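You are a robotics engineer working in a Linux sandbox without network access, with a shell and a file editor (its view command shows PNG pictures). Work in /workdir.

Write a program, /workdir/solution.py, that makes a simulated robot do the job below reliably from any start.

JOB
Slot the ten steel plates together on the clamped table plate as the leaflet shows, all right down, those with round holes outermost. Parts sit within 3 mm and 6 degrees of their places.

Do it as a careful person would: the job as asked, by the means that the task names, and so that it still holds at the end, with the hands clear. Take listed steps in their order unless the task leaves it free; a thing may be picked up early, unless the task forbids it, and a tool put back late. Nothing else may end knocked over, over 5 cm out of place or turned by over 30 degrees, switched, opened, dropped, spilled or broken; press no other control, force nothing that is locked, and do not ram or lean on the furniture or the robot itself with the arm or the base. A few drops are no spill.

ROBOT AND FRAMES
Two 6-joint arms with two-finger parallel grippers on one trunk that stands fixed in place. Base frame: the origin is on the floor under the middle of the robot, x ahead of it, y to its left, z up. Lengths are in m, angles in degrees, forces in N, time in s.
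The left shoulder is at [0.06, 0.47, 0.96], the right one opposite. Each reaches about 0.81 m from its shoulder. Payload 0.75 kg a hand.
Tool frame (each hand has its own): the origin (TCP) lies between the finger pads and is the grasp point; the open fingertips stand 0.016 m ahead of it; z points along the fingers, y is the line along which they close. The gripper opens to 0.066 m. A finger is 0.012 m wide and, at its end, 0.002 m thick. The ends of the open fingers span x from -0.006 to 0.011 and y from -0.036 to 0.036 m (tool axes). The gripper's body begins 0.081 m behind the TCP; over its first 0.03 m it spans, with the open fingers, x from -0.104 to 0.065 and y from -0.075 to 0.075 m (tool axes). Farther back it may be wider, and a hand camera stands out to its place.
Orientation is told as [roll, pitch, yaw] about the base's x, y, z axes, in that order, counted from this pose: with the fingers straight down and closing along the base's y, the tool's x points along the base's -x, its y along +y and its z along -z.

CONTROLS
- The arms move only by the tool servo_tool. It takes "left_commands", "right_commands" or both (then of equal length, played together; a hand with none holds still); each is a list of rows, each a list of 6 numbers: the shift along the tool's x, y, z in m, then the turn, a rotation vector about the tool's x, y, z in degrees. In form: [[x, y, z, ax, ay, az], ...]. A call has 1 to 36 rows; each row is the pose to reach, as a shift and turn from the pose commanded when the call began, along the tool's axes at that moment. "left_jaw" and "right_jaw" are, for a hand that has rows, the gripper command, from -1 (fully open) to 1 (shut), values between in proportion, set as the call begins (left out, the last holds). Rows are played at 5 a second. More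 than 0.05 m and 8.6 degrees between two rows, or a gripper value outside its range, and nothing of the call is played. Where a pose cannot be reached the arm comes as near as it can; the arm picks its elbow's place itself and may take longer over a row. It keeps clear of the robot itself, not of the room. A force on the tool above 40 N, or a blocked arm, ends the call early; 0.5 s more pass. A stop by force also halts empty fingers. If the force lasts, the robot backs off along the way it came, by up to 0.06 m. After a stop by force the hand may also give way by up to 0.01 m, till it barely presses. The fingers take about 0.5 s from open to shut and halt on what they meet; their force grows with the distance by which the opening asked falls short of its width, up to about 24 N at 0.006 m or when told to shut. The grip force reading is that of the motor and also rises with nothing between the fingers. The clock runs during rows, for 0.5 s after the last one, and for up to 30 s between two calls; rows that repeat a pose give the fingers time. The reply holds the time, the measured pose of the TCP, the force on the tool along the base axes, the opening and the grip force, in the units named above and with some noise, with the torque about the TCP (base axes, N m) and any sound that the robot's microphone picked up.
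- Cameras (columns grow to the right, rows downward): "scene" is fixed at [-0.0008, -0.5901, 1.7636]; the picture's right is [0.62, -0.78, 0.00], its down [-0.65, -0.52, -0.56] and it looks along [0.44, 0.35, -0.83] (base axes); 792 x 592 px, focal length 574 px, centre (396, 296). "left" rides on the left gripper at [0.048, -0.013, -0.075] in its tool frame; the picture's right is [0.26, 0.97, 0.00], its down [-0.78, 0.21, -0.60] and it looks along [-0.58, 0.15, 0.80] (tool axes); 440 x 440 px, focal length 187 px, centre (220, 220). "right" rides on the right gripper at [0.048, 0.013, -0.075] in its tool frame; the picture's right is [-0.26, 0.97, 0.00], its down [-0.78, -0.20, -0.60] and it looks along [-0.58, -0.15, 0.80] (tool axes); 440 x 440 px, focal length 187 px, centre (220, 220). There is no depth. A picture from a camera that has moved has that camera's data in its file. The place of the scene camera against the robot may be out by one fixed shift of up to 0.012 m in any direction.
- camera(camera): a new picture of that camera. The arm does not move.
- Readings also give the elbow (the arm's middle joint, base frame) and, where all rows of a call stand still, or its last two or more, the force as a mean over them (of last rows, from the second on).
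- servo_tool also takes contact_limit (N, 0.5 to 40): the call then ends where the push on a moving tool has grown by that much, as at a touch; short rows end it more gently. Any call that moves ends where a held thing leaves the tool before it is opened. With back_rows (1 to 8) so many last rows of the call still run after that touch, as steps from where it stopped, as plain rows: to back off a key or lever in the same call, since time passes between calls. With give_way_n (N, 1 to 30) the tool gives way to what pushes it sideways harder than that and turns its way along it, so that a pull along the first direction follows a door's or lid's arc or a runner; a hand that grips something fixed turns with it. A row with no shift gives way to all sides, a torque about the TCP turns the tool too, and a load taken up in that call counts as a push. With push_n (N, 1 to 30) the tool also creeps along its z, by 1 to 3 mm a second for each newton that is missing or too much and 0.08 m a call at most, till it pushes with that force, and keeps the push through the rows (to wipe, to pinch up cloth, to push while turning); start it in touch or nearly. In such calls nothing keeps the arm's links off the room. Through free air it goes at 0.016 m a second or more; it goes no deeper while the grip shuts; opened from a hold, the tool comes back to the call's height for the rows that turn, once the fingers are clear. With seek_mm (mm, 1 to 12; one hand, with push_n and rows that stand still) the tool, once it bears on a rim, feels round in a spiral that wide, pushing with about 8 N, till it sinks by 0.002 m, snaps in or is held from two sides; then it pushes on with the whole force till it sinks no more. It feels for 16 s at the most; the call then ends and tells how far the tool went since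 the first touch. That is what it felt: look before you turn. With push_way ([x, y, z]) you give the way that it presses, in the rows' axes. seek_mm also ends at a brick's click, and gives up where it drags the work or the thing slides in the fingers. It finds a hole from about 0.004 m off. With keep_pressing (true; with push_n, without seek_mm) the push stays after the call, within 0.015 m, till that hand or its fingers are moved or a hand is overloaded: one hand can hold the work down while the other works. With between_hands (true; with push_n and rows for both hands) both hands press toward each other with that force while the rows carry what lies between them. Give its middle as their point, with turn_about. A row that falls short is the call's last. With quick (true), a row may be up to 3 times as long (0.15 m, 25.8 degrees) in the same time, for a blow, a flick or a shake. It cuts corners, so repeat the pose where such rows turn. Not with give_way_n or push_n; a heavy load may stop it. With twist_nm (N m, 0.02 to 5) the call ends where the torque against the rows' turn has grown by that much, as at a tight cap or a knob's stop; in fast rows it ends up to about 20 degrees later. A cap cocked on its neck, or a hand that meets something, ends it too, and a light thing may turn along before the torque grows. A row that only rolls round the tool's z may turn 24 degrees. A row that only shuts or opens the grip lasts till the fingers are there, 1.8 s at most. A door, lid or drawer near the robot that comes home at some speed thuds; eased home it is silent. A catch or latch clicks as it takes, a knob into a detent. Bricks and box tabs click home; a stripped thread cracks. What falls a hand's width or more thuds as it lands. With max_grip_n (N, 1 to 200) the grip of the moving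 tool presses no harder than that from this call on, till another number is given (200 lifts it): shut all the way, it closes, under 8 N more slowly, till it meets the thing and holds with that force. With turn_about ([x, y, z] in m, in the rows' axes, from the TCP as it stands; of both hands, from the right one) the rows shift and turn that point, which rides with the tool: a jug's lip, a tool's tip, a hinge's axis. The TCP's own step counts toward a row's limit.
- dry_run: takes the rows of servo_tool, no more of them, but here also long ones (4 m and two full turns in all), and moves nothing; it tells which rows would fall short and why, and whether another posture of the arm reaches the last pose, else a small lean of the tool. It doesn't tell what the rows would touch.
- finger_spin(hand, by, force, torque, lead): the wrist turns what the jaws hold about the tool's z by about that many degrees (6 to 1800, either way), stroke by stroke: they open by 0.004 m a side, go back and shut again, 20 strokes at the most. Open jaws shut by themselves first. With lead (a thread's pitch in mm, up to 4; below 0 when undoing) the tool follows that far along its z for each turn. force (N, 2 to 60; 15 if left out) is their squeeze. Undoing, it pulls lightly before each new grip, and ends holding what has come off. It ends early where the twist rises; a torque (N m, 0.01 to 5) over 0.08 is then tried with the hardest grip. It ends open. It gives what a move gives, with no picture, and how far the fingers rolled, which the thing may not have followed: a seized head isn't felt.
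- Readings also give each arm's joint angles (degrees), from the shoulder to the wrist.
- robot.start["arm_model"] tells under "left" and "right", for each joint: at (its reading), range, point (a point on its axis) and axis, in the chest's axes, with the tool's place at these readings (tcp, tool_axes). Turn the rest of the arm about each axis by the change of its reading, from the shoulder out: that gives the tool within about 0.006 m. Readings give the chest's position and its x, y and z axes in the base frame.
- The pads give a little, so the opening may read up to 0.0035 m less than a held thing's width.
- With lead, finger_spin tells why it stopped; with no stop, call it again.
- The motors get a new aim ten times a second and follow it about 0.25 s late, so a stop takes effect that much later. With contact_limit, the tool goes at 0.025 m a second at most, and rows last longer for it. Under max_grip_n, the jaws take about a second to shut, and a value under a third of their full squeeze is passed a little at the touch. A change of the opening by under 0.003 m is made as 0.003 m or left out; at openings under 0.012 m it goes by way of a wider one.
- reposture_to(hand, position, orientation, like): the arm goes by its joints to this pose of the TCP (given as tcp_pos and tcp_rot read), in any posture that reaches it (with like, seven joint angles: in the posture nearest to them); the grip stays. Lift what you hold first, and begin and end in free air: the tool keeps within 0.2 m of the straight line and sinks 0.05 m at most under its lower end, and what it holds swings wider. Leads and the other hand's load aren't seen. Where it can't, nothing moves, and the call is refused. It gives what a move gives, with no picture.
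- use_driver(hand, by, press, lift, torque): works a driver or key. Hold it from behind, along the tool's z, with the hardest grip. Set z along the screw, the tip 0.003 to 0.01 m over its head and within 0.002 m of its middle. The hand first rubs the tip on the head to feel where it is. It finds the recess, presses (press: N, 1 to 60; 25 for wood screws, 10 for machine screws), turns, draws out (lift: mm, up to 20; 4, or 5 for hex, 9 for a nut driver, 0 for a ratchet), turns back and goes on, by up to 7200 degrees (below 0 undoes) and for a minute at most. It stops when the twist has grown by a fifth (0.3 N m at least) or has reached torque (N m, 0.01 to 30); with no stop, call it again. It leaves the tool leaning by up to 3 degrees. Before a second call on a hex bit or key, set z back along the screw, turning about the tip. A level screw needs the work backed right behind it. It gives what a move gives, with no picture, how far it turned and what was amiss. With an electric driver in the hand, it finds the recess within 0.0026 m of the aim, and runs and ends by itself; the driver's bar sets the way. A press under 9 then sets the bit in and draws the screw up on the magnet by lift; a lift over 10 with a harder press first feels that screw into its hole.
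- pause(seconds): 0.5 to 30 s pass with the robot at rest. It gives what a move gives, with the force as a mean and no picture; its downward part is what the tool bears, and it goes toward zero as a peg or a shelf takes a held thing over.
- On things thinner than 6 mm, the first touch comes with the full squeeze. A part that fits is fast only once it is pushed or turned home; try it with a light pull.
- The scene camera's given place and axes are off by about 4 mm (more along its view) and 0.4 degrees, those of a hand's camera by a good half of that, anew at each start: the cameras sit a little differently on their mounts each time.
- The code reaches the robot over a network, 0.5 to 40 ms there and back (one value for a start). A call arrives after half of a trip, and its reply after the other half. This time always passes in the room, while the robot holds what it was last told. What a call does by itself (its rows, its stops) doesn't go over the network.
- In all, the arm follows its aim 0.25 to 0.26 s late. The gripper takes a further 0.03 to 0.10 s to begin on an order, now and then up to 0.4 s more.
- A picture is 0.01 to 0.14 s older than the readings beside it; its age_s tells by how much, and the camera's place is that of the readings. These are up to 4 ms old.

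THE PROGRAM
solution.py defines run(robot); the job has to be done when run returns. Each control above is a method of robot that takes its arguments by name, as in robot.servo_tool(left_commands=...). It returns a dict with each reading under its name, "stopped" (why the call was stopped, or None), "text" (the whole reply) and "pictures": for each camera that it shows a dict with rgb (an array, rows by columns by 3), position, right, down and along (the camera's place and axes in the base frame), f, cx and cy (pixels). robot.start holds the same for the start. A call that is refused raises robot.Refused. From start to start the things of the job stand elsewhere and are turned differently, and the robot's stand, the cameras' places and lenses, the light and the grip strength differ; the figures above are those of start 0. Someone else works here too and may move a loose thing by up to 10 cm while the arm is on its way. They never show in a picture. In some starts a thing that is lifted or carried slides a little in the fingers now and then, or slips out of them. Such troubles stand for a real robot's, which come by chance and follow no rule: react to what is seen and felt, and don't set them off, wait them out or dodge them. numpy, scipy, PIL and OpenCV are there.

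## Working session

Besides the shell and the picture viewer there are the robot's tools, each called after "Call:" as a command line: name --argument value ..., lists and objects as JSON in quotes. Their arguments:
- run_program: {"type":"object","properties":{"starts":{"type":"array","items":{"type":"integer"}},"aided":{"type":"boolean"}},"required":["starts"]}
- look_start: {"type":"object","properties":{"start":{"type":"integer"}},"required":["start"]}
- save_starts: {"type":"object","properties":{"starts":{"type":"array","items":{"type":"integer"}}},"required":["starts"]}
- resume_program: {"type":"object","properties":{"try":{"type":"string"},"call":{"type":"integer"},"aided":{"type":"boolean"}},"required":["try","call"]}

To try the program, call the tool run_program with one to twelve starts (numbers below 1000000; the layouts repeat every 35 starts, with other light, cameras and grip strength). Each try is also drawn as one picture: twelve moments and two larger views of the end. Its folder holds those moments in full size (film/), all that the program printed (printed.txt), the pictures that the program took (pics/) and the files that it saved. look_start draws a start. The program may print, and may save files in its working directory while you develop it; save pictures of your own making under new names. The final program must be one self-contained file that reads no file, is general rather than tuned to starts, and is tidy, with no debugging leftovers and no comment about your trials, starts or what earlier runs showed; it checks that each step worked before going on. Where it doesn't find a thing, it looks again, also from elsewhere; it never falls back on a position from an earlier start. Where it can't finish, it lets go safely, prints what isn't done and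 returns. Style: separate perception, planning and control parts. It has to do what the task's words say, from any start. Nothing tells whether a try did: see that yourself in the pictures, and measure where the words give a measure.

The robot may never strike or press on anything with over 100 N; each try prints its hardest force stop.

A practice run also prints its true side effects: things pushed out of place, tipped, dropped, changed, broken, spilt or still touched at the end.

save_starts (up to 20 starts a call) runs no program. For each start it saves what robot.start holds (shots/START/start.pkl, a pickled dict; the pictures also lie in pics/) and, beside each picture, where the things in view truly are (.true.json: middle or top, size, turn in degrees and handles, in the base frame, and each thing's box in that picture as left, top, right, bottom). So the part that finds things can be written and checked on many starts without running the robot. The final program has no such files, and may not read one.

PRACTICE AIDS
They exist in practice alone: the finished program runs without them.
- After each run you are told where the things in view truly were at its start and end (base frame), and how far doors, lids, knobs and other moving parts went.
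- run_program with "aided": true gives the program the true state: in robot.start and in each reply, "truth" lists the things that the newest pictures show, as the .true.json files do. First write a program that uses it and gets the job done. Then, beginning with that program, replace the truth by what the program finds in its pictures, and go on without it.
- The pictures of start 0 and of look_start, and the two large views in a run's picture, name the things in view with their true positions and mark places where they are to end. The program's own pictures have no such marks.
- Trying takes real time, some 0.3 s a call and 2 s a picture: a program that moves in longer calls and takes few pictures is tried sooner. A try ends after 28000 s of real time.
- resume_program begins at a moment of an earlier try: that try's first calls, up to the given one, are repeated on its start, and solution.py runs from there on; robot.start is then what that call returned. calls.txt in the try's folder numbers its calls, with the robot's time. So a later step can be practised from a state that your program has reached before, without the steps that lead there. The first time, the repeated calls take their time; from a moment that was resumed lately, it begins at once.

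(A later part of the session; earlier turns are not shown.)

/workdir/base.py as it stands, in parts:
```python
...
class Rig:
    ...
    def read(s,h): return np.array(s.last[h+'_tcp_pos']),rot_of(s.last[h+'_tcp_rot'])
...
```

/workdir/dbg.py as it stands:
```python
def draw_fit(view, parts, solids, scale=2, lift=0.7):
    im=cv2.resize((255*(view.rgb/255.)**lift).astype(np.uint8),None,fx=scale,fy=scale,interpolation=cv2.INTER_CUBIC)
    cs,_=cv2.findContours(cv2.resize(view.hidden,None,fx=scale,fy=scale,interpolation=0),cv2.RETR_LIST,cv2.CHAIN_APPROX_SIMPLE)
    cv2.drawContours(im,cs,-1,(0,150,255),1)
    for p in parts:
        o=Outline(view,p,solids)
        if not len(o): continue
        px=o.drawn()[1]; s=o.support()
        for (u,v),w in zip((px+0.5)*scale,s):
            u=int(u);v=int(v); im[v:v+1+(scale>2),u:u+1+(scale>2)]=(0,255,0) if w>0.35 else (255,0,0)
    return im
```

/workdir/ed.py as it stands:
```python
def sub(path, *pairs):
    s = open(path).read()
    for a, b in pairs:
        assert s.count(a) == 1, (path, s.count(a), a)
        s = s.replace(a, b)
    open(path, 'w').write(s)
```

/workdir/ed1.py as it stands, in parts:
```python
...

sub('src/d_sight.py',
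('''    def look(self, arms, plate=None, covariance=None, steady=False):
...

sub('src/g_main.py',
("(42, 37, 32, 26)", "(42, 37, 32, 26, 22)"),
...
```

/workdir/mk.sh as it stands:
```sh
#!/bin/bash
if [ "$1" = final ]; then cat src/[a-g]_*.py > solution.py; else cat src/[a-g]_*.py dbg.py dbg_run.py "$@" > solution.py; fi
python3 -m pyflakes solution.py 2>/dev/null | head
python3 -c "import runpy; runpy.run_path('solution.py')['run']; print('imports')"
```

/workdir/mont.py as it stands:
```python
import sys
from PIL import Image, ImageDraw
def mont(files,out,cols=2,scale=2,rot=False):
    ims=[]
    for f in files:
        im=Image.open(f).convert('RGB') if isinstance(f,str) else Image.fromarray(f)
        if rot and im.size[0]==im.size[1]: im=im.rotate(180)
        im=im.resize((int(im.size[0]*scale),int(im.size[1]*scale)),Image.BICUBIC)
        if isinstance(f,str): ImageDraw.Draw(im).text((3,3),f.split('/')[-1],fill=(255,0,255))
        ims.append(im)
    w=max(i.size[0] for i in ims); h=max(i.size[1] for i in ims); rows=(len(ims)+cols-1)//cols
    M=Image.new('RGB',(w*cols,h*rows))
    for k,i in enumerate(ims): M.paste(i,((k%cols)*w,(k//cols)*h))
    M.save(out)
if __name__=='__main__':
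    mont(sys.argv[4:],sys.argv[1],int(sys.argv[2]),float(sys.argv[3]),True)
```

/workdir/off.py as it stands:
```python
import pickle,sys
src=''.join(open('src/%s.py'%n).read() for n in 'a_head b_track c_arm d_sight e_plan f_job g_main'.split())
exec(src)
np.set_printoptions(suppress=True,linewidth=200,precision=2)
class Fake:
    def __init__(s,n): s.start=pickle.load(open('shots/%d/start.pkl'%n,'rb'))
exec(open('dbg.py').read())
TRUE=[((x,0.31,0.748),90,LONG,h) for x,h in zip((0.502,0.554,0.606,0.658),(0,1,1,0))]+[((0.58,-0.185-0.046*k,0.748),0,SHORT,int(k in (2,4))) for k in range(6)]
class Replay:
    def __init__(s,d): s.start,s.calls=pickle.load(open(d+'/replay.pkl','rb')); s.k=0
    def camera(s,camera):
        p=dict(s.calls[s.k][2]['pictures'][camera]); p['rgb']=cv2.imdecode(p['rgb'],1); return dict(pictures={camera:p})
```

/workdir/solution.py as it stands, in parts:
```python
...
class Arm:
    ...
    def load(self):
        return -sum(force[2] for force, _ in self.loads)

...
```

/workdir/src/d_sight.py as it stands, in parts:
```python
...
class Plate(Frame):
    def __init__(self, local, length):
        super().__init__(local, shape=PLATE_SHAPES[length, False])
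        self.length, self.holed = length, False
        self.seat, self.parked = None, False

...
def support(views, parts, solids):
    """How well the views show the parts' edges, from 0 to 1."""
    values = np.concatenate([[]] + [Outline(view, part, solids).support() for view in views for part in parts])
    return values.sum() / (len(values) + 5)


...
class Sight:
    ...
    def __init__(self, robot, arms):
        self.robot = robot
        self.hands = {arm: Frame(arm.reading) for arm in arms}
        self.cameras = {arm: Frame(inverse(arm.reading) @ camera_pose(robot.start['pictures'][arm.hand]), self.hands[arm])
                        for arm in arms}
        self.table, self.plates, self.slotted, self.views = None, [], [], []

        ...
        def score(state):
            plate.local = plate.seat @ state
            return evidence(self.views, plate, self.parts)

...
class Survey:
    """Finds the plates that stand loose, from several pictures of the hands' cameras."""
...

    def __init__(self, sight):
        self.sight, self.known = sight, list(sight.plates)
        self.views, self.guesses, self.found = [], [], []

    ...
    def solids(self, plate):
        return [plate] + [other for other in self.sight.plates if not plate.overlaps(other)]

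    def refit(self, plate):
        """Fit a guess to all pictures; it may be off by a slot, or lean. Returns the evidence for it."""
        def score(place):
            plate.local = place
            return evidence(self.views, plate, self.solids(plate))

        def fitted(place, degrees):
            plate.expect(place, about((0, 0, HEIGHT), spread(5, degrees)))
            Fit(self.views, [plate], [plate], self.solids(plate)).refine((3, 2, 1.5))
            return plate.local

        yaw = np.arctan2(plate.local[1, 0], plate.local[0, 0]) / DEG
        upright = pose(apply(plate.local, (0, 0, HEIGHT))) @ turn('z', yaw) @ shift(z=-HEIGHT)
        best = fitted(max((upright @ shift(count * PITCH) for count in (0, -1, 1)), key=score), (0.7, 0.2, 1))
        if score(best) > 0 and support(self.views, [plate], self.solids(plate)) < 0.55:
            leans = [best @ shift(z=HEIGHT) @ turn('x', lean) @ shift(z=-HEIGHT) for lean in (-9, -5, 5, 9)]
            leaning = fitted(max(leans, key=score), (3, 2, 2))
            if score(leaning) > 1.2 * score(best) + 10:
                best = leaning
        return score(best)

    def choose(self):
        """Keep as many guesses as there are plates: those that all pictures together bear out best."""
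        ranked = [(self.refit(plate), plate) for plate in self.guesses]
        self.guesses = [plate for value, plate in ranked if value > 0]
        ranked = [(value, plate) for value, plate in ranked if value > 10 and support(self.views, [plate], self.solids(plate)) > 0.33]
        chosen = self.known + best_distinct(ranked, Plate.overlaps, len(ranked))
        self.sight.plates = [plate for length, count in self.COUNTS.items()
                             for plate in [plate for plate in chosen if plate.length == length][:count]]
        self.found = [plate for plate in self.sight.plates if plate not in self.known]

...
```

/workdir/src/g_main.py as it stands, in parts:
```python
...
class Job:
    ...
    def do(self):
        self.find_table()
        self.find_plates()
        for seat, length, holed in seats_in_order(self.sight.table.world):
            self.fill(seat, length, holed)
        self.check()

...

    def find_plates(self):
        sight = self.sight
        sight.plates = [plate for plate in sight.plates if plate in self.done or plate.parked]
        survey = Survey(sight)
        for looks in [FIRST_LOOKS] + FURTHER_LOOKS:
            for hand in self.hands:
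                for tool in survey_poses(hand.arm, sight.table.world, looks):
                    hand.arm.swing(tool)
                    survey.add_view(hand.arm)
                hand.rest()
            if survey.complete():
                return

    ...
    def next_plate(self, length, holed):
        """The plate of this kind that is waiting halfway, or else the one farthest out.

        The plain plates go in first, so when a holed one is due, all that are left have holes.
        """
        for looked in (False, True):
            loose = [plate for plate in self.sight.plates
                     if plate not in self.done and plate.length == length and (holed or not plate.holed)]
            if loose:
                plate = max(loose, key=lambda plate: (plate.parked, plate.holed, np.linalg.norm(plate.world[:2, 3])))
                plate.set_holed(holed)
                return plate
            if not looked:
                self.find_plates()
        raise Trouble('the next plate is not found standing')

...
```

View /workdir/v/a.png

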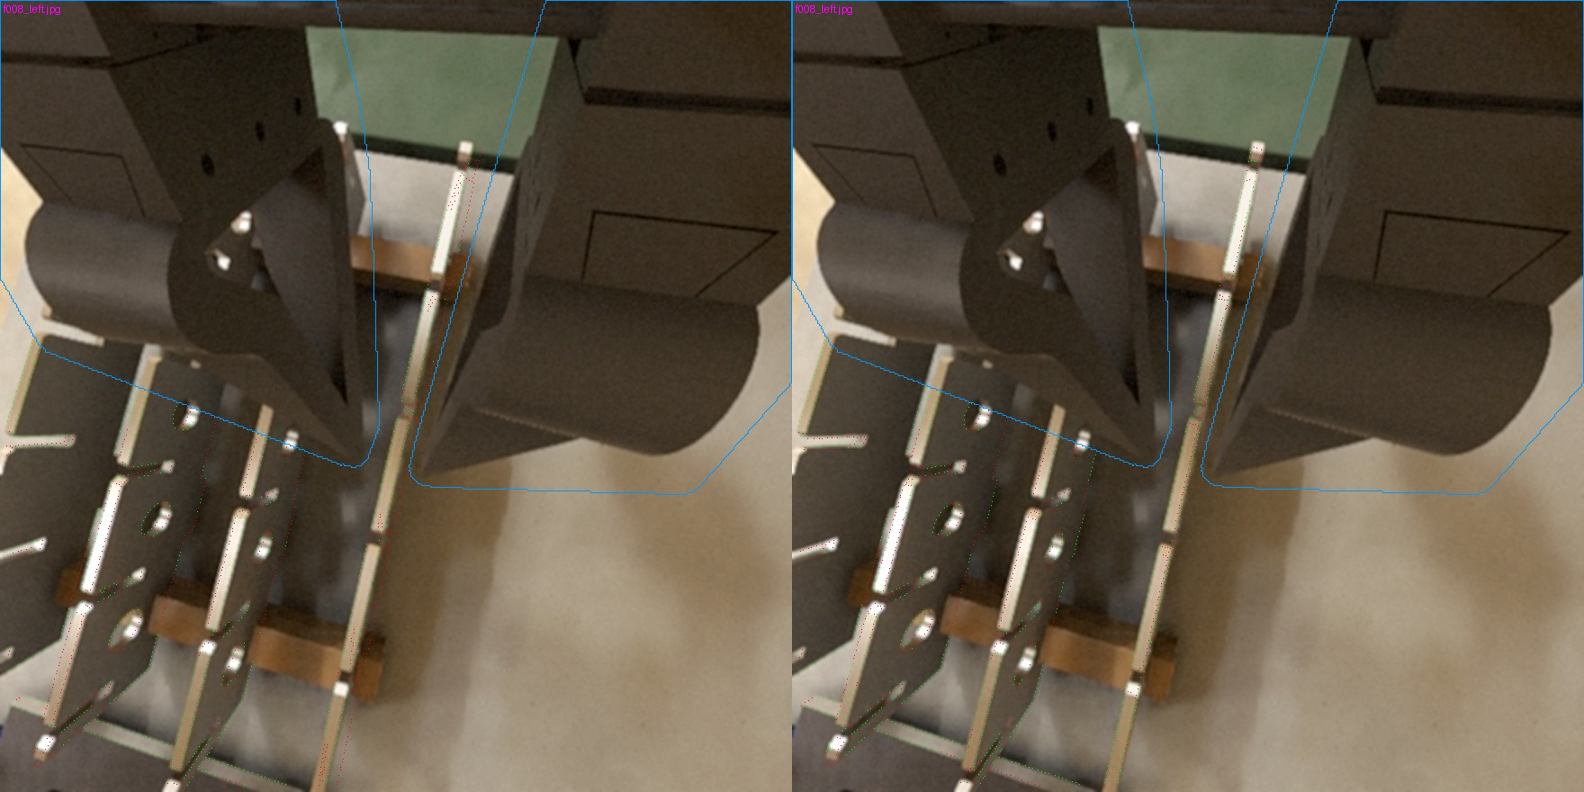

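```bash
cd /workdir && for d in runs/02[1-5]_start*; do [ -f $d/log.txt ] && echo "$d $(grep -A10 -m1 SURVEY $d/log.txt | grep '\[65[5-9]' | sed 's/.*holes//' | cut -c1-45)"; done | sort -k3 | awk '!s[substr($1,10)]++' | head -14; cat t13.py
```

```text
runs/021_start0 
runs/021_start1 
runs/021_start14 
runs/021_start16 
runs/021_start19 
runs/021_start25 
runs/021_start26 
runs/021_start28 
runs/021_start31 
runs/021_start67 
runs/021_start68 
runs/021_start8 
runs/022_start4 
runs/023_start10 
# survey replay on full runs: uses calls up to the first servo_tool after the survey
exec(open('off.py').read())
import time,glob
for d in sys.argv[1:]:
    r=Replay(d); A={h:Arm(r,h) for h in('left','right')}; S=Sight(r,list(A.values())); t0=time.time()
    out=[]; V=None
    for r.k,(n,kw,rep) in enumerate(r.calls):
        if n=='reposture_to': A[kw['hand']].reply=rep
        elif n=='servo_tool': break
        elif kw['camera']=='scene':
            if not S.table: S.find_table(S.scene_view())
        else:
            if not S.table: S.table=Frame(pose((0.585,0.0,0.744)),shape=TABLE_SHAPE)
            V=V or Survey(S); V.add_view(A[kw['camera']]); h=V.views[-1].frame.parent
            out.append('%d(%.2f,%.0f)'%(len(V.found),support([V.views[-1]],S.parts,S.parts),1000*np.linalg.norm(h.local[:3,3]-h.expected[:3,3])))
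    off=S.table.world@shift(-0.58,-0.005,-0.754)
    print(d,' '.join(out),V.complete(),'%.0fs'%(time.time()-t0))
    E=[];H=[];P=[]
    for p in sorted(S.plates,key=lambda p:(-p.length,p.world[0,3] if p.length==LONG else -p.world[1,3])):
        W=inverse(off)@p.world; t=min(TRUE,key=lambda t:np.linalg.norm(W[:3,3]-t[0])); h=p.holed
        H.append('%.2f%s'%(V.holes(p),'' if h==t[3] and p.length==t[2] else '!')); p.set_holed(h)
        P.append(np.concatenate([Outline(v,p,S.parts).support() for v in V.views]).mean())
        E.append(np.r_[(W[:3,3]-t[0])*1000,(np.arctan2(W[1,0],W[0,0])/DEG-t[1]+90)%180-90,np.arccos(W[2,2])/DEG])
    E=np.array(E); L=np.array(sorted([-p.length for p in S.plates]))==-LONG
    print('   holes',' '.join(H),'pooled',np.array(P)); print('   long mean',E[L].mean(0).round(1),'ptp',np.ptp(E[L],axis=0).round(1),'short',E[~L].mean(0).round(1),'ptp',np.ptp(E[~L],axis=0).round(1))
```

```bash
cd /workdir && for d in runs/02[1-5]_start*; do [ -f $d/log.txt ] && grep -A10 -m1 SURVEY $d/log.txt | grep '\[ *65[5-9]' | sed "s|.*holes|$d|" | cut -c1-75; done | awk '!s[substr($1,10)]++' | head -24; cat off.py | cut -c1-220
```

```text
runs/022_start10 0.06 [0.3  0.36 0.45 0.46 0.41 0.   0.   0.  ]
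runs/022_start11 0.07 [0.35 0.35 0.44 0.38 0.43 0.   0.   0.  ]
runs/022_start19 0.06 [0.19 0.28 0.32 0.36 0.04 0.   0.   0.  ]
runs/022_start25 0.08 [0.5  0.36 0.39 0.48 0.37 0.   0.   0.  ]
runs/022_start9 0.06 [0.35 0.34 0.46 0.45 0.4  0.   0.   0.  ]
runs/024_start13 0.08 [0.44 0.41 0.42 0.48 0.45 0.   0.   0.  ]
runs/024_start4 0.09 [0.33 0.38 0.43 0.38 0.38 0.   0.   0.  ]
runs/025_start15 0.05 [0.29 0.36 0.37 0.35 0.45 0.   0.   0.  ]
runs/025_start17 0.07 [0.56 0.41 0.46 0.59 0.   0.   0.  ]
runs/025_start18 0.06 [0.44 0.38 0.42 0.46 0.51 0.   0.   0.  ]
runs/025_start20 0.07 [0.54 0.42 0.48 0.48 0.33 0.   0.   0.  ]
runs/025_start21 0.09 [0.32 0.44 0.49 0.51 0.47 0.   0.   0.  ]
runs/025_start22 0.08 [0.43 0.42 0.52 0.5  0.4  0.   0.   0.  ]
import pickle,sys
src=''.join(open('src/%s.py'%n).read() for n in 'a_head b_track c_arm d_sight e_plan f_job g_main'.split())
exec(src)
np.set_printoptions(suppress=True,linewidth=200,precision=2)
class Fake:
    def __init__(s,n): s.start=pickle.load(open('shots/%d/start.pkl'%n,'rb'))
exec(open('dbg.py').read())
TRUE=[((x,0.31,0.748),90,LONG,h) for x,h in zip((0.502,0.554,0.606,0.658),(0,1,1,0))]+[((0.58,-0.185-0.046*k,0.748),0,SHORT,int(k in (2,4))) for k in range(6)]
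class Replay:
    def __init__(s,d): s.start,s.calls=pickle.load(open(d+'/replay.pkl','rb')); s.k=0
    def camera(s,camera):
        p=dict(s.calls[s.k][2]['pictures'][camera]); p['rgb']=cv2.imdecode(p['rgb'],1); return dict(pictures={camera:p})
```

```bash
cd /workdir && grep -A5 SURVEY runs/024_start19/log.txt | head -20 | cut -c1-200; python3 mont.py v/a.png 2 0.9 runs/024_start19/f003_left.jpg runs/025_start15/f002_left.jpg
```

```text
SURVEY True table [ 3.8 -7.7  0.7  0.   0.  -0.1]
    0.27 False [501.6 310.2 748.2] yaw 90.0 holes 0.06 [0.5  0.56 0.51 0.52 0.   0.   0.   0.  ]
    0.27 True [553.5 310.3 748.5] yaw 90.1 holes 0.64 [0.59 0.63 0.61 0.59 0.21 0.   0.   0.  ]
    0.27 True [605.6 310.3 748.4] yaw 90.1 holes 0.62 [0.58 0.61 0.61 0.61 0.5  0.   0.   0.  ]
    0.27 False [657.6 310.5 748.2] yaw 90.1 holes 0.07 [0.37 0.37 0.45 0.43 0.36 0.   0.   0.  ]
    0.17 True [ 578.9 -276.8  749.6] yaw 179.9 holes 0.38 [0.   0.   0.   0.   0.45 0.44 0.51 0.48]
--
SURVEY True table [ 3.8 -7.7  0.7  0.   0.  -0.1]
    0.17 True [ 578.3 -277.5  749.1] yaw 179.8 holes 0.47 [0.   0.   0.   0.   0.48 0.57 0.53]
    0.17 True [ 575.  -369.1  748.9] yaw -0.4 holes 0.35 [0.   0.   0.   0.   0.46 0.55 0.42]
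=== plate [ 0.58 -0.38  0.75] to [ 0.58 -0.13  0.75] call 481
> reach_for c481
   go r [-0.3  0.1 -0.4 -0.   0.2 -0.3] q [  16.   25.  107.  -19.   26. -149.] F [0.6, 1.4, 3.6] w 0.0197
```

View /workdir/v/a.png

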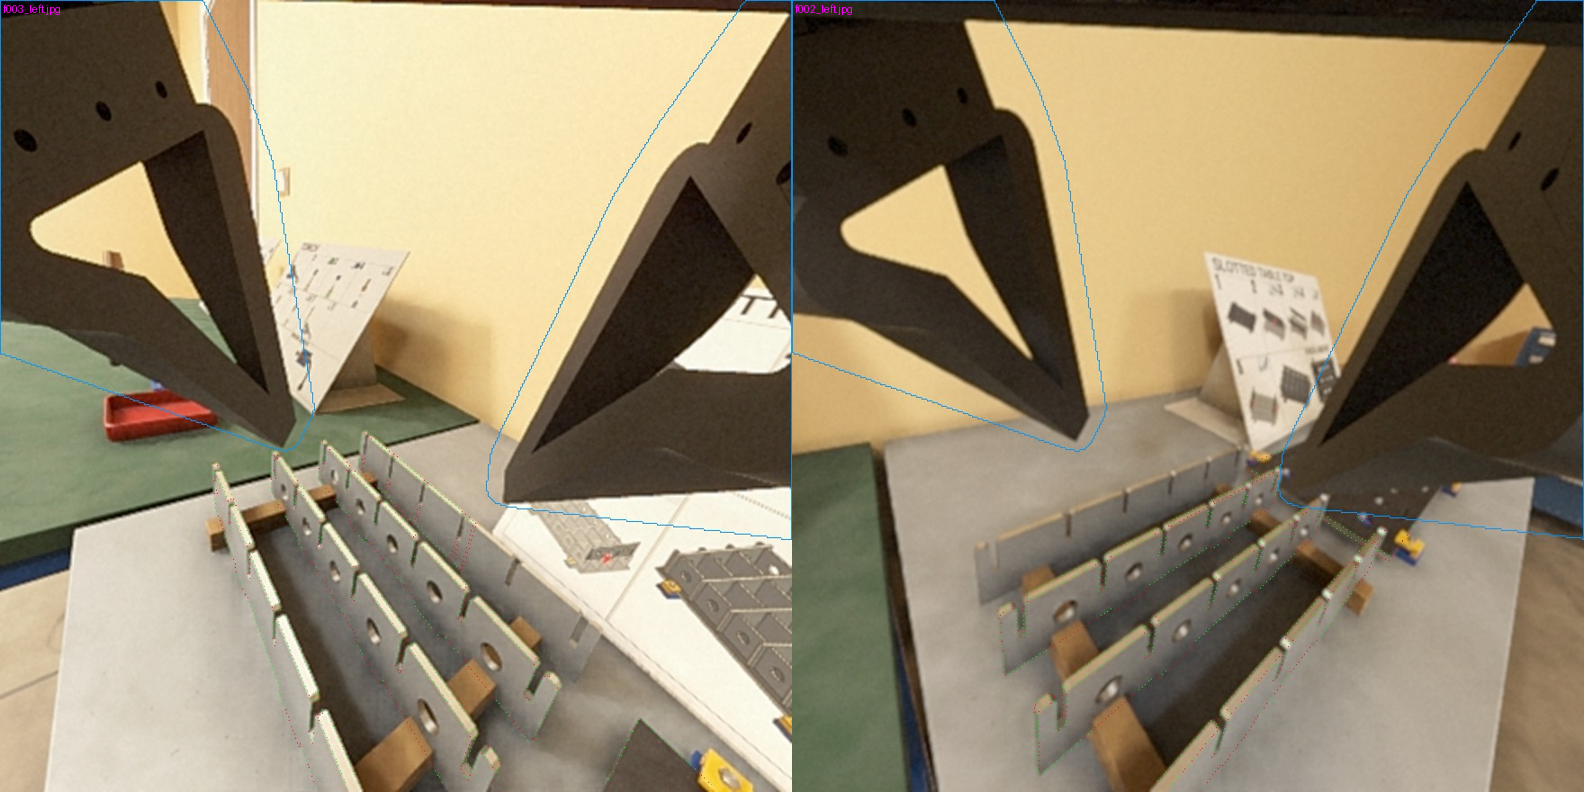

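```bash
cd /workdir && python3 - <<'E'
exec(open('ed.py').read())
sub('src/d_sight.py',
('''    def __init__(self, sight):
        self.sight, self.known = sight, list(sight.plates)
''','''    def __init__(self, sight, may_lean):
        self.sight, self.known, self.may_lean = sight, list(sight.plates), may_lean
'''),
('''        def fitted(place, degrees):
''','''        def seen(place):
            plate.local = place
            return support(self.views, [plate], self.solids(plate))

        def fitted(place, degrees):
'''),
('''        if score(best) > 0 and support(self.views, [plate], self.solids(plate)) < 0.55:
''','''        if self.may_lean and 0.25 < seen(best) < 0.55:
'''),
('''            if score(leaning) > 1.2 * score(best) + 10:
                best = leaning
        return score(best)
''','''            if seen(leaning) > seen(best) + 0.08:
                best = leaning
        return score(best), seen(best)
'''),
("it may be off by a slot, or lean. Returns the evidence for it.", "it may be off by a slot, or lean. Returns its evidence and support."),
('''        ranked = [(self.refit(plate), plate) for plate in self.guesses]
        self.guesses = [plate for value, plate in ranked if value > 0]
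        ranked = [(value, plate) for value, plate in ranked if value > 10 and support(self.views, [plate], self.solids(plate)) > 0.33]
''','''        fits = [(plate, *self.refit(plate)) for plate in self.guesses]
        self.guesses = [plate for plate, value, _ in fits if value > 0]
        by_chance = np.clip(0.35 - 0.005 * len(self.views), 0.28, 0.33)
        ranked = [(value, plate) for plate, value, seen in fits if value > 10 and seen > by_chance]
'''))
sub('src/g_main.py',
("    def find_plates(self):\n", "    def find_plates(self, may_lean=False):\n"),
("Survey(sight)", "Survey(sight, may_lean)"),
('''                    return
                self.find_plates()
''','''                    return
                self.find_plates(may_lean=True)
'''),
('''            if not looked:
                self.find_plates()
''','''            if not looked:
                self.find_plates(may_lean=True)
'''))
E
sed -i 's/Survey(S)/Survey(S,False)/' t13.py; ./mk.sh; OMP_NUM_THREADS=1 timeout 500 python3 t13.py runs/025_start15 runs/024_start4 runs/022_start11 | cut -c1-220; grep -n "" runs/025_start20/calls.txt | sed -n '728,738p' | cut -c1-150; grep "=== plate\|PRINT" runs/025_start20/log.txt
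```

```text
imports
runs/025_start15 3(0.56,16) 3(0.58,1) 3(0.53,3) 4(0.49,2) 9(0.61,14) 10(0.64,2) 10(0.66,5) 10(0.61,6) True 69s
   holes 0.02 0.51 0.46 0.05 0.12 0.06 0.55 0.10 0.51 0.11 pooled [0.54 0.55 0.52 0.46 0.62 0.59 0.62 0.64 0.62 0.66]
   long mean [-0.4  0.6  0.5  0.1  0.2] ptp [0.8 0.3 1.4 0.2 0.3] short [-0.5 -0.1  1.  -0.1  0.2] ptp [0.4 0.4 1.2 0.1 0.1]
runs/024_start4 2(0.58,14) 3(0.61,8) 4(0.57,15) 4(0.50,6) 9(0.53,12) 10(0.53,4) 10(0.53,8) 10(0.53,3) True 69s
   holes 0.05 0.62 0.55 0.09 0.15 0.10 0.43 0.11 0.35 0.08 pooled [0.55 0.55 0.56 0.48 0.53 0.51 0.52 0.48 0.46 0.54]
   long mean [-0.8  0.4  1.   0.1  0.2] ptp [0.1 0.1 0.5 0.2 0.4] short [-0.8  0.1  1.8 -0.   0.2] ptp [0.7 0.4 3.  0.6 0.4]
runs/022_start11 3(0.60,18) 4(0.61,3) 4(0.56,13) 4(0.52,3) 10(0.65,11) 10(0.62,6) 10(0.67,17) 10(0.64,6) True 74s
   holes 0.03 0.56 0.59 0.07 0.10 0.07 0.60 0.09 0.55 0.08 pooled [0.57 0.57 0.58 0.5  0.67 0.64 0.62 0.66 0.62 0.67]
   long mean [-0.4  0.4  0.1  0.1  0.3] ptp [0.5 0.2 0.9 0.2 0.3] short [-0.2  0.2  0.5 -0.1  0.2] ptp [0.4 0.5 0.5 0.2 0.3]
728:728 1277.7 s servo_tool
729:729 1277.8 s camera
730:730 1280.4 s servo_tool
731:731 1282.2 s servo_tool
732:732 1284.7 s servo_tool
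733:733 1286.5 s servo_tool
734:734 1289.2 s servo_tool
735:735 1291.4 s reposture_to
736:736 1293.4 s servo_tool
737:737 1294.7 s reposture_to
738:738 1296.0 s reposture_to
=== plate [0.66 0.31 0.74] to [0.6  0.   0.75] call 23
=== plate [0.5  0.31 0.74] to [0.55 0.   0.75] call 62
=== plate [0.61 0.31 0.74] to [0.65 0.   0.75] call 124
PRINT Looking again, since a long plate got away from the fingers
=== plate [0.65 0.07 0.76] to [0.65 0.   0.75] call 186
=== plate [0.55 0.31 0.74] to [0.5  0.   0.75] call 288
=== plate [ 0.58 -0.42  0.74] to [ 0.58 -0.07  0.75] call 330
PRINT Looking again, since the right hand has no good grip on a plate
=== plate [ 0.58 -0.42  0.74] to [ 0.58 -0.07  0.75] call 358
=== plate [ 0.58 -0.33  0.74] to [0.58 0.08 0.75] call 402
=== plate [ 0.58 -0.23  0.74] to [0.58 0.03 0.75] call 508
=== plate [ 0.58 -0.19  0.74] to [ 0.58 -0.02  0.75] call 584
PRINT Looking again, since the right arm was stopped: stopped in row 6 (right hand): the held thing left the tool; the commanded pose is now the measured one
=== plate [ 0.58 -0.19  0.74] to [ 0.58 -0.02  0.75] call 624
=== plate [ 0.58 -0.37  0.74] to [ 0.58 -0.12  0.75] call 675
=== plate [ 0.58 -0.28  0.74] to [0.58 0.13 0.75] call 725
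PRINT Looking again, since the right arm was stopped: stopped in row 8 (right hand): the held thing left the tool; the commanded pose is now the measured one
PRINT Giving up, since the next plate is not found standing
PRINT Not done: 1 plates are not slotted in, and 0 are not right down.
```

```bash
cd /workdir && cat > t15.py <<'E'
# replay a recorded run through the current program, for as long as the kinds of call agree (smoke test)
import sys,pickle,cv2,os,runpy,glob,numpy as np
d=os.path.abspath(sys.argv[1]); limit=int(sys.argv[2])
def kind(n,kw):
    rows=kw.get('left_commands',kw.get('right_commands',[])); jaw=kw.get('left_jaw',kw.get('right_jaw'))
    return n,kw.get('camera'),kw.get('hand'),len(rows)==2,jaw and round(jaw,2),'left_commands' in kw
class R:
    class Refused(Exception): pass
    def __init__(s):
        s.calls=[]; s.k=0; s.pics={}
        for f in sorted(glob.glob(d+'/replay*.pkl')): s.start,c=pickle.load(open(f,'rb')); s.calls+=c
    def __getattr__(s,name):
        def f(**kw):
            if s.k>=min(limit,len(s.calls)): raise SystemExit('limit')
            K=kind(name,kw); j=s.k
            while kind(*s.calls[j][:2])!=K and (kind(*s.calls[j][:2])[3] or K[4]==1): j+=1
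            if kind(*s.calls[j][:2])!=K: return s.pics[kw['camera']] if name=='camera' else s.last
            s.k=j+1; r=dict(s.calls[j][2])
            if name=='camera': r['pictures']={k:dict(p,rgb=cv2.imdecode(p['rgb'],1)) for k,p in r['pictures'].items()}; s.pics[kw['camera']]=r
            else: s.last=r
            return r
        return f
os.makedirs('/tmp/sm',exist_ok=True); os.chdir('/tmp/sm'); runpy.run_path('/workdir/solution.py')['run'](R())
E
OMP_NUM_THREADS=1 timeout 560 python3 t15.py runs/025_start15 200; grep  "GLANCE\|===\|PRINT\|^>\|Error\|Trace" /tmp/sm/log.txt | cut -c1-180 | tr '\n' '|' | cut -c1-3000;  tail -12 /tmp/sm/log.txt | cut -c1-180
```

```text
Looking again, since the plate is not where it was
> find_plates c5|=== plate [0.65 0.32 0.74] to [0.6  0.01 0.74] call 23|> reach_for c23|> close_on c31|#10 c33 GLANCE [ 0.  -0.4 -0.   0.4 -0.  -0.1] sup 0.42|> carry c33|#11 c35 GLANCE [ 0.6  0.  -0.2  0.  -1.  -0.1] sup 0.42|#12 c37 GLANCE [ 0.6  0.  -0.2  0.  -1.  -0.1] sup 0.42|> set_down c42|> creep c46|> drag_in c48|> creep c48|> let_go c59|> stand_up c60|> withdraw c63|> straighten c64|=== plate [0.49 0.31 0.74] to [0.55 0.01 0.74] call 68|> reach_for c68|> close_on c73|#20 c75 GLANCE [ 0.  -1.3 -0.   0.5 -0.   0. ] sup 0.48|> carry c75|#21 c77 GLANCE [ 4.3  0.3 -6.  -0.4 -4.8 -0.7] sup 0.63|#22 c79 GLANCE [ 4.3  0.3 -6.  -0.4 -4.8 -0.7] sup 0.63|> set_down c83|> creep c87|> drag_in c89|> creep c89|> let_go c94|> stand_up c95|> withdraw c98|> straighten c99|=== plate [0.6  0.31 0.74] to [0.65 0.01 0.74] call 103|> reach_for c103|> close_on c108|#30 c110 GLANCE [ 0.  -2.7 -0.1  0.4 -0.  -0. ] sup 0.47|> carry c110|#31 c112 GLANCE [ 0.8  0.1 -0.9 -0.  -1.7 -0.2] sup 0.51|#32 c114 GLANCE [ 0.8  0.1 -0.9 -0.  -1.7 -0.2] sup 0.51|> set_down c118|>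 creep c122|> shift_grip c129|> let_go c129|> stand_up c130|> close_on c140|> slide_home c141|> drag_in c149|> creep c149|> creep c153|> let_go c156|> stand_up c157|> withdraw c163|> straighten c164|=== plate [0.54 0.31 0.74] to [0.5  0.01 0.74] call 168|> reach_for c168|> close_on c173|#47 c175 GLANCE [ 0.  -3.6 -0.1  0.5 -0.   0.1] sup 0.40|> carry c175|#48 c177 GLANCE [ 3.8  0.3 -7.  -0.2 -4.1 -0.6] sup 0.58|#49 c179 GLANCE [ 3.8  0.3 -7.  -0.2 -4.1 -0.6] sup 0.58|> set_down c183|> creep c187|> drag_in c189|> creep c189|> let_go c194|> stand_up c195|> withdraw c198|> straighten c199|=== plate [ 0.57 -0.41  0.74] to [ 0.57 -0.07  0.74] call 203|> reach_for c205|PRINT Looking again, since the plate is not where it was|> take_stock c209|> retreat c209|> retreat c209|> straighten c213|> retreat c215|> retreat c216|
   go r [-125.1  111.6  159.2   30.9    8.  -147.4] q [25.  8. 93.  0. 82. -6.] F [1.9, 0.4, -3.8] w 0.066
#55 c209 DROPPED VIEW 
PRINT Looking again, since the plate is not where it was
> take_stock c209
> retreat c209
> retreat c209
#56 c213  l surprise [ 0.5 -1.6 -0.7 -0.1 -0.6 -0. ] sup 0.52 r surprise [-0.  -1.5 -1.4 -0.6 -0.1 -0.7] sup 0.63
   FAULT [ 0.57 -0.07  0.74] [ 0.   0.   6.  -0.   4.6  0. ]
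> straighten c213
#57 c215  l surprise [-0.3 -0.2 -0.4  0.  -0.1  0. ] sup 0.51 r surprise [ 1.6  1.7 -0.6  0.2 -0.3  0. ] sup 0.64
> retreat c215
> retreat c216limit
```

Call:
run_program --starts '[23,20,17,15,25,19]' --aided true

```text
start 23: the program ran to its end; ended at 1653 s after 753 calls; force stops 0; side effects: none; picture: runs/028_start23/film.png
truly, at the start (base frame, m): long holed plate middle [0.606, 0.31, 0.77], turned -90.0 degrees; long plain rib middle [0.502, 0.31, 0.77], turned -90.0 degrees; long plain rib middle [0.658, 0.31, 0.77], turned -90.0 degrees; long holed plate middle [0.554, 0.31, 0.77], turned -90.0 degrees; short holed plate middle [0.58, -0.277, 0.773], turned 0.0 degrees; short plain rib middle [0.58, -0.185, 0.773], turned 0.0 degrees; short plain rib middle [0.58, -0.231, 0.773], turned 0.0 degrees; short plain rib middle [0.58, -0.323, 0.773], turned 0.0 degrees; short plain rib middle [0.58, -0.415, 0.773], turned 0.0 degrees; short holed plate middle [0.58, -0.369, 0.773], turned 0.0 degrees
truly, at the end (base frame, m): long holed plate middle [0.655, 0.006, 0.776], turned -90.0 degrees; long plain rib middle [0.555, 0.006, 0.776], turned -90.0 degrees; long plain rib middle [0.605, 0.006, 0.776], turned -90.0 degrees; long holed plate middle [0.505, 0.006, 0.776], turned -90.0 degrees; short holed plate middle [0.581, 0.13, 0.779], turned 0.0 degrees; short plain rib middle [0.58, -0.02, 0.779], turned 0.0 degrees; short plain rib middle [0.58, 0.03, 0.779], turned 0.0 degrees; short plain rib middle [0.58, 0.081, 0.779], turned 0.0 degrees; short plain rib middle [0.58, -0.07, 0.779], turned 0.0 degrees; short holed plate middle [0.58, -0.119, 0.779], turned 0.0 degrees; green tray middle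 [0.6, -0.625, 0.757], turned -90.0 degrees
Looking again, since the left arm was stopped: stopped in row 6 (left hand): the held thing left the tool; the commanded pose is now the measured one
Once more, since the left arm was stopped: stopped in row 7 (left hand): the arm was blocked; the commanded pose is now the measured one
Looking again, since the left arm does not reach that far
All ten plates are slotted in and right down.

start 20: the program ran to its end; ended at 1208 s after 666 calls; force stops 0; side effects: none; picture: runs/028_start20/film.png
truly, at the start (base frame, m): long holed plate middle [0.606, 0.31, 0.77], turned -90.0 degrees; long plain rib middle [0.502, 0.31, 0.77], turned -90.0 degrees; long plain rib middle [0.658, 0.31, 0.77], turned -90.0 degrees; long holed plate middle [0.554, 0.31, 0.77], turned -90.0 degrees; short holed plate middle [0.58, -0.277, 0.773], turned 0.0 degrees; short plain rib middle [0.58, -0.185, 0.773], turned 0.0 degrees; short plain rib middle [0.58, -0.231, 0.773], turned 0.0 degrees; short plain rib middle [0.58, -0.323, 0.773], turned 0.0 degrees; short plain rib middle [0.58, -0.415, 0.773], turned 0.0 degrees; short holed plate middle [0.58, -0.369, 0.773], turned 0.0 degrees
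truly, at the end (base frame, m): long holed plate middle [0.655, 0.005, 0.776], turned -90.0 degrees; long plain rib middle [0.555, 0.005, 0.776], turned -90.0 degrees; long plain rib middle [0.605, 0.005, 0.776], turned -90.0 degrees; long holed plate middle [0.505, 0.005, 0.776], turned -90.0 degrees; short holed plate middle [0.58, 0.13, 0.779], turned 0.0 degrees; short plain rib middle [0.58, -0.02, 0.779], turned 0.0 degrees; short plain rib middle [0.58, 0.03, 0.779], turned 0.0 degrees; short plain rib middle [0.58, 0.08, 0.779], turned 0.0 degrees; short plain rib middle [0.58, -0.07, 0.779], turned 0.0 degrees; short holed plate middle [0.58, -0.12, 0.779], turned 0.0 degrees
Looking again, since the left arm was stopped: stopped in row 7 (left hand): the held thing left the tool; the commanded pose is now the measured one
All ten plates are slotted in and right down.

start 17: the program ran to its end; ended at 1104 s after 650 calls; force stops 0; side effects: none; picture: runs/028_start17/film.png
truly, at the start (base frame, m): long holed plate middle [0.606, 0.31, 0.77], turned -90.0 degrees; long plain rib middle [0.502, 0.31, 0.77], turned -90.0 degrees; long plain rib middle [0.658, 0.31, 0.77], turned -90.0 degrees; long holed plate middle [0.554, 0.31, 0.77], turned -90.0 degrees; short holed plate middle [0.58, -0.277, 0.773], turned 0.0 degrees; short plain rib middle [0.58, -0.185, 0.773], turned 0.0 degrees; short plain rib middle [0.58, -0.231, 0.773], turned 0.0 degrees; short plain rib middle [0.58, -0.323, 0.773], turned 0.0 degrees; short plain rib middle [0.58, -0.415, 0.773], turned 0.0 degrees; short holed plate middle [0.58, -0.369, 0.773], turned 0.0 degrees; green tray middle [0.6, -0.625, 0.757], turned -90.0 degrees
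truly, at the end (base frame, m): long holed plate middle [0.655, 0.005, 0.776], turned -90.0 degrees; long plain rib middle [0.555, 0.005, 0.776], turned -90.0 degrees; long plain rib middle [0.605, 0.005, 0.776], turned -90.0 degrees; long holed plate middle [0.505, 0.005, 0.776], turned -90.0 degrees; short holed plate middle [0.58, 0.13, 0.779], turned 0.0 degrees; short plain rib middle [0.58, -0.02, 0.779], turned 0.0 degrees; short plain rib middle [0.58, 0.03, 0.779], turned 0.0 degrees; short plain rib middle [0.58, 0.08, 0.779], turned 0.0 degrees; short plain rib middle [0.58, -0.07, 0.779], turned 0.0 degrees; short holed plate middle [0.58, -0.12, 0.779], turned 0.0 degrees; red tray middle [0.48, 0.67, 0.752], turned -90.0 degrees
All ten plates are slotted in and right down.

start 15: the program ran to its end; ended at 1125 s after 620 calls; force stops 0; side effects: none; picture: runs/028_start15/film.png
truly, at the start (base frame, m): long holed plate middle [0.606, 0.31, 0.77], turned -90.0 degrees; long plain rib middle [0.502, 0.31, 0.77], turned -90.0 degrees; long plain rib middle [0.658, 0.31, 0.77], turned -90.0 degrees; long holed plate middle [0.554, 0.31, 0.77], turned -90.0 degrees; short holed plate middle [0.58, -0.277, 0.773], turned 0.0 degrees; short plain rib middle [0.58, -0.185, 0.773], turned 0.0 degrees; short plain rib middle [0.58, -0.231, 0.773], turned 0.0 degrees; short plain rib middle [0.58, -0.323, 0.773], turned 0.0 degrees; short plain rib middle [0.58, -0.415, 0.773], turned 0.0 degrees; short holed plate middle [0.58, -0.369, 0.773], turned 0.0 degrees
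truly, at the end (base frame, m): long holed plate middle [0.655, 0.005, 0.776], turned -90.0 degrees; long plain rib middle [0.555, 0.005, 0.776], turned -90.0 degrees; long plain rib middle [0.605, 0.005, 0.776], turned -90.0 degrees; long holed plate middle [0.505, 0.005, 0.776], turned -90.0 degrees; short holed plate middle [0.58, 0.13, 0.779], turned 0.0 degrees; short plain rib middle [0.58, -0.02, 0.779], turned 0.0 degrees; short plain rib middle [0.58, 0.03, 0.779], turned 0.0 degrees; short plain rib middle [0.58, 0.08, 0.779], turned 0.0 degrees; short plain rib middle [0.58, -0.07, 0.779], turned 0.0 degrees; short holed plate middle [0.58, -0.119, 0.779], turned 0.0 degrees; green tray middle [0.6, -0.625, 0.757], turned -90.0 degrees
Looking again, since the left arm was stopped: stopped in row 8 (left hand): the held thing left the tool; the commanded pose is now the measured one
All ten plates are slotted in and right down.

start 25: the program ran to its end; ended at 1097 s after 473 calls; force stops 0; side effects: none; picture: runs/028_start25/film.png
truly, at the start (base frame, m): long holed plate middle [0.606, 0.31, 0.77], turned -90.0 degrees; long plain rib middle [0.502, 0.31, 0.77], turned -90.0 degrees; long plain rib middle [0.658, 0.31, 0.77], turned -90.0 degrees; long holed plate middle [0.554, 0.31, 0.77], turned -90.0 degrees; short holed plate middle [0.58, -0.277, 0.773], turned 0.0 degrees; short plain rib middle [0.58, -0.185, 0.773], turned 0.0 degrees; short plain rib middle [0.58, -0.231, 0.773], turned 0.0 degrees; short plain rib middle [0.58, -0.323, 0.773], turned 0.0 degrees; short plain rib middle [0.58, -0.415, 0.773], turned 0.0 degrees; short holed plate middle [0.58, -0.369, 0.773], turned 0.0 degrees; green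 tray middle [0.6, -0.625, 0.757], turned -90.0 degrees
truly, at the end (base frame, m): long holed plate middle [0.655, 0.005, 0.776], turned -90.0 degrees; long plain rib middle [0.555, 0.005, 0.776], turned -90.0 degrees; long plain rib middle [0.605, 0.005, 0.776], turned -90.0 degrees; long holed plate middle [0.505, 0.005, 0.776], turned -90.0 degrees; short holed plate middle [0.58, -0.277, 0.773], turned 0.0 degrees; short plain rib middle [0.58, -0.185, 0.773], turned 0.0 degrees; short plain rib middle [0.578, -0.231, 0.773], turned 0.0 degrees; short plain rib middle [0.58, 0.005, 0.804], turned 2.0 degrees; short plain rib middle [0.58, -0.07, 0.779], turned 0.0 degrees; short holed plate middle [0.58, -0.369, 0.773], turned 0.0 degrees
Looking again, since the left arm was stopped: stopped in row 8 (left hand): the held thing left the tool; the commanded pose is now the measured one
Looking again, since the plate is not where it was
Looking again, since the right arm was stopped: stopped in row 7 (right hand): the held thing left the tool; the commanded pose is now the measured one
Giving up, since the right hand has no good grip on a plate
Not done: 5 plates are not slotted in, and 0 are not right down.

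start 19: the program ran to its end; ended at 1052 s after 629 calls; force stops 0; side effects: none; picture: runs/028_start19/film.png
truly, at the start (base frame, m): long holed plate middle [0.606, 0.31, 0.77], turned -90.0 degrees; long plain rib middle [0.502, 0.31, 0.77], turned -90.0 degrees; long plain rib middle [0.658, 0.31, 0.77], turned -90.0 degrees; long holed plate middle [0.554, 0.31, 0.77], turned -90.0 degrees; short holed plate middle [0.58, -0.277, 0.773], turned 0.0 degrees; short plain rib middle [0.58, -0.185, 0.773], turned 0.0 degrees; short plain rib middle [0.58, -0.231, 0.773], turned 0.0 degrees; short plain rib middle [0.58, -0.323, 0.773], turned 0.0 degrees; short plain rib middle [0.58, -0.415, 0.773], turned 0.0 degrees; short holed plate middle [0.58, -0.369, 0.773], turned 0.0 degrees
truly, at the end (base frame, m): long holed plate middle [0.655, 0.005, 0.776], turned -90.0 degrees; long plain rib middle [0.555, 0.005, 0.776], turned -90.0 degrees; long plain rib middle [0.605, 0.005, 0.776], turned -90.0 degrees; long holed plate middle [0.505, 0.005, 0.776], turned -90.0 degrees; short holed plate middle [0.58, 0.13, 0.779], turned 0.0 degrees; short plain rib middle [0.58, -0.02, 0.779], turned 0.0 degrees; short plain rib middle [0.58, 0.03, 0.779], turned 0.0 degrees; short plain rib middle [0.58, 0.08, 0.779], turned 0.0 degrees; short plain rib middle [0.58, -0.07, 0.779], turned 0.0 degrees; short holed plate middle [0.58, -0.12, 0.779], turned 0.0 degrees; red tray middle [0.48, 0.67, 0.752], turned -90.0 degrees
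All ten plates are slotted in and right down.
```

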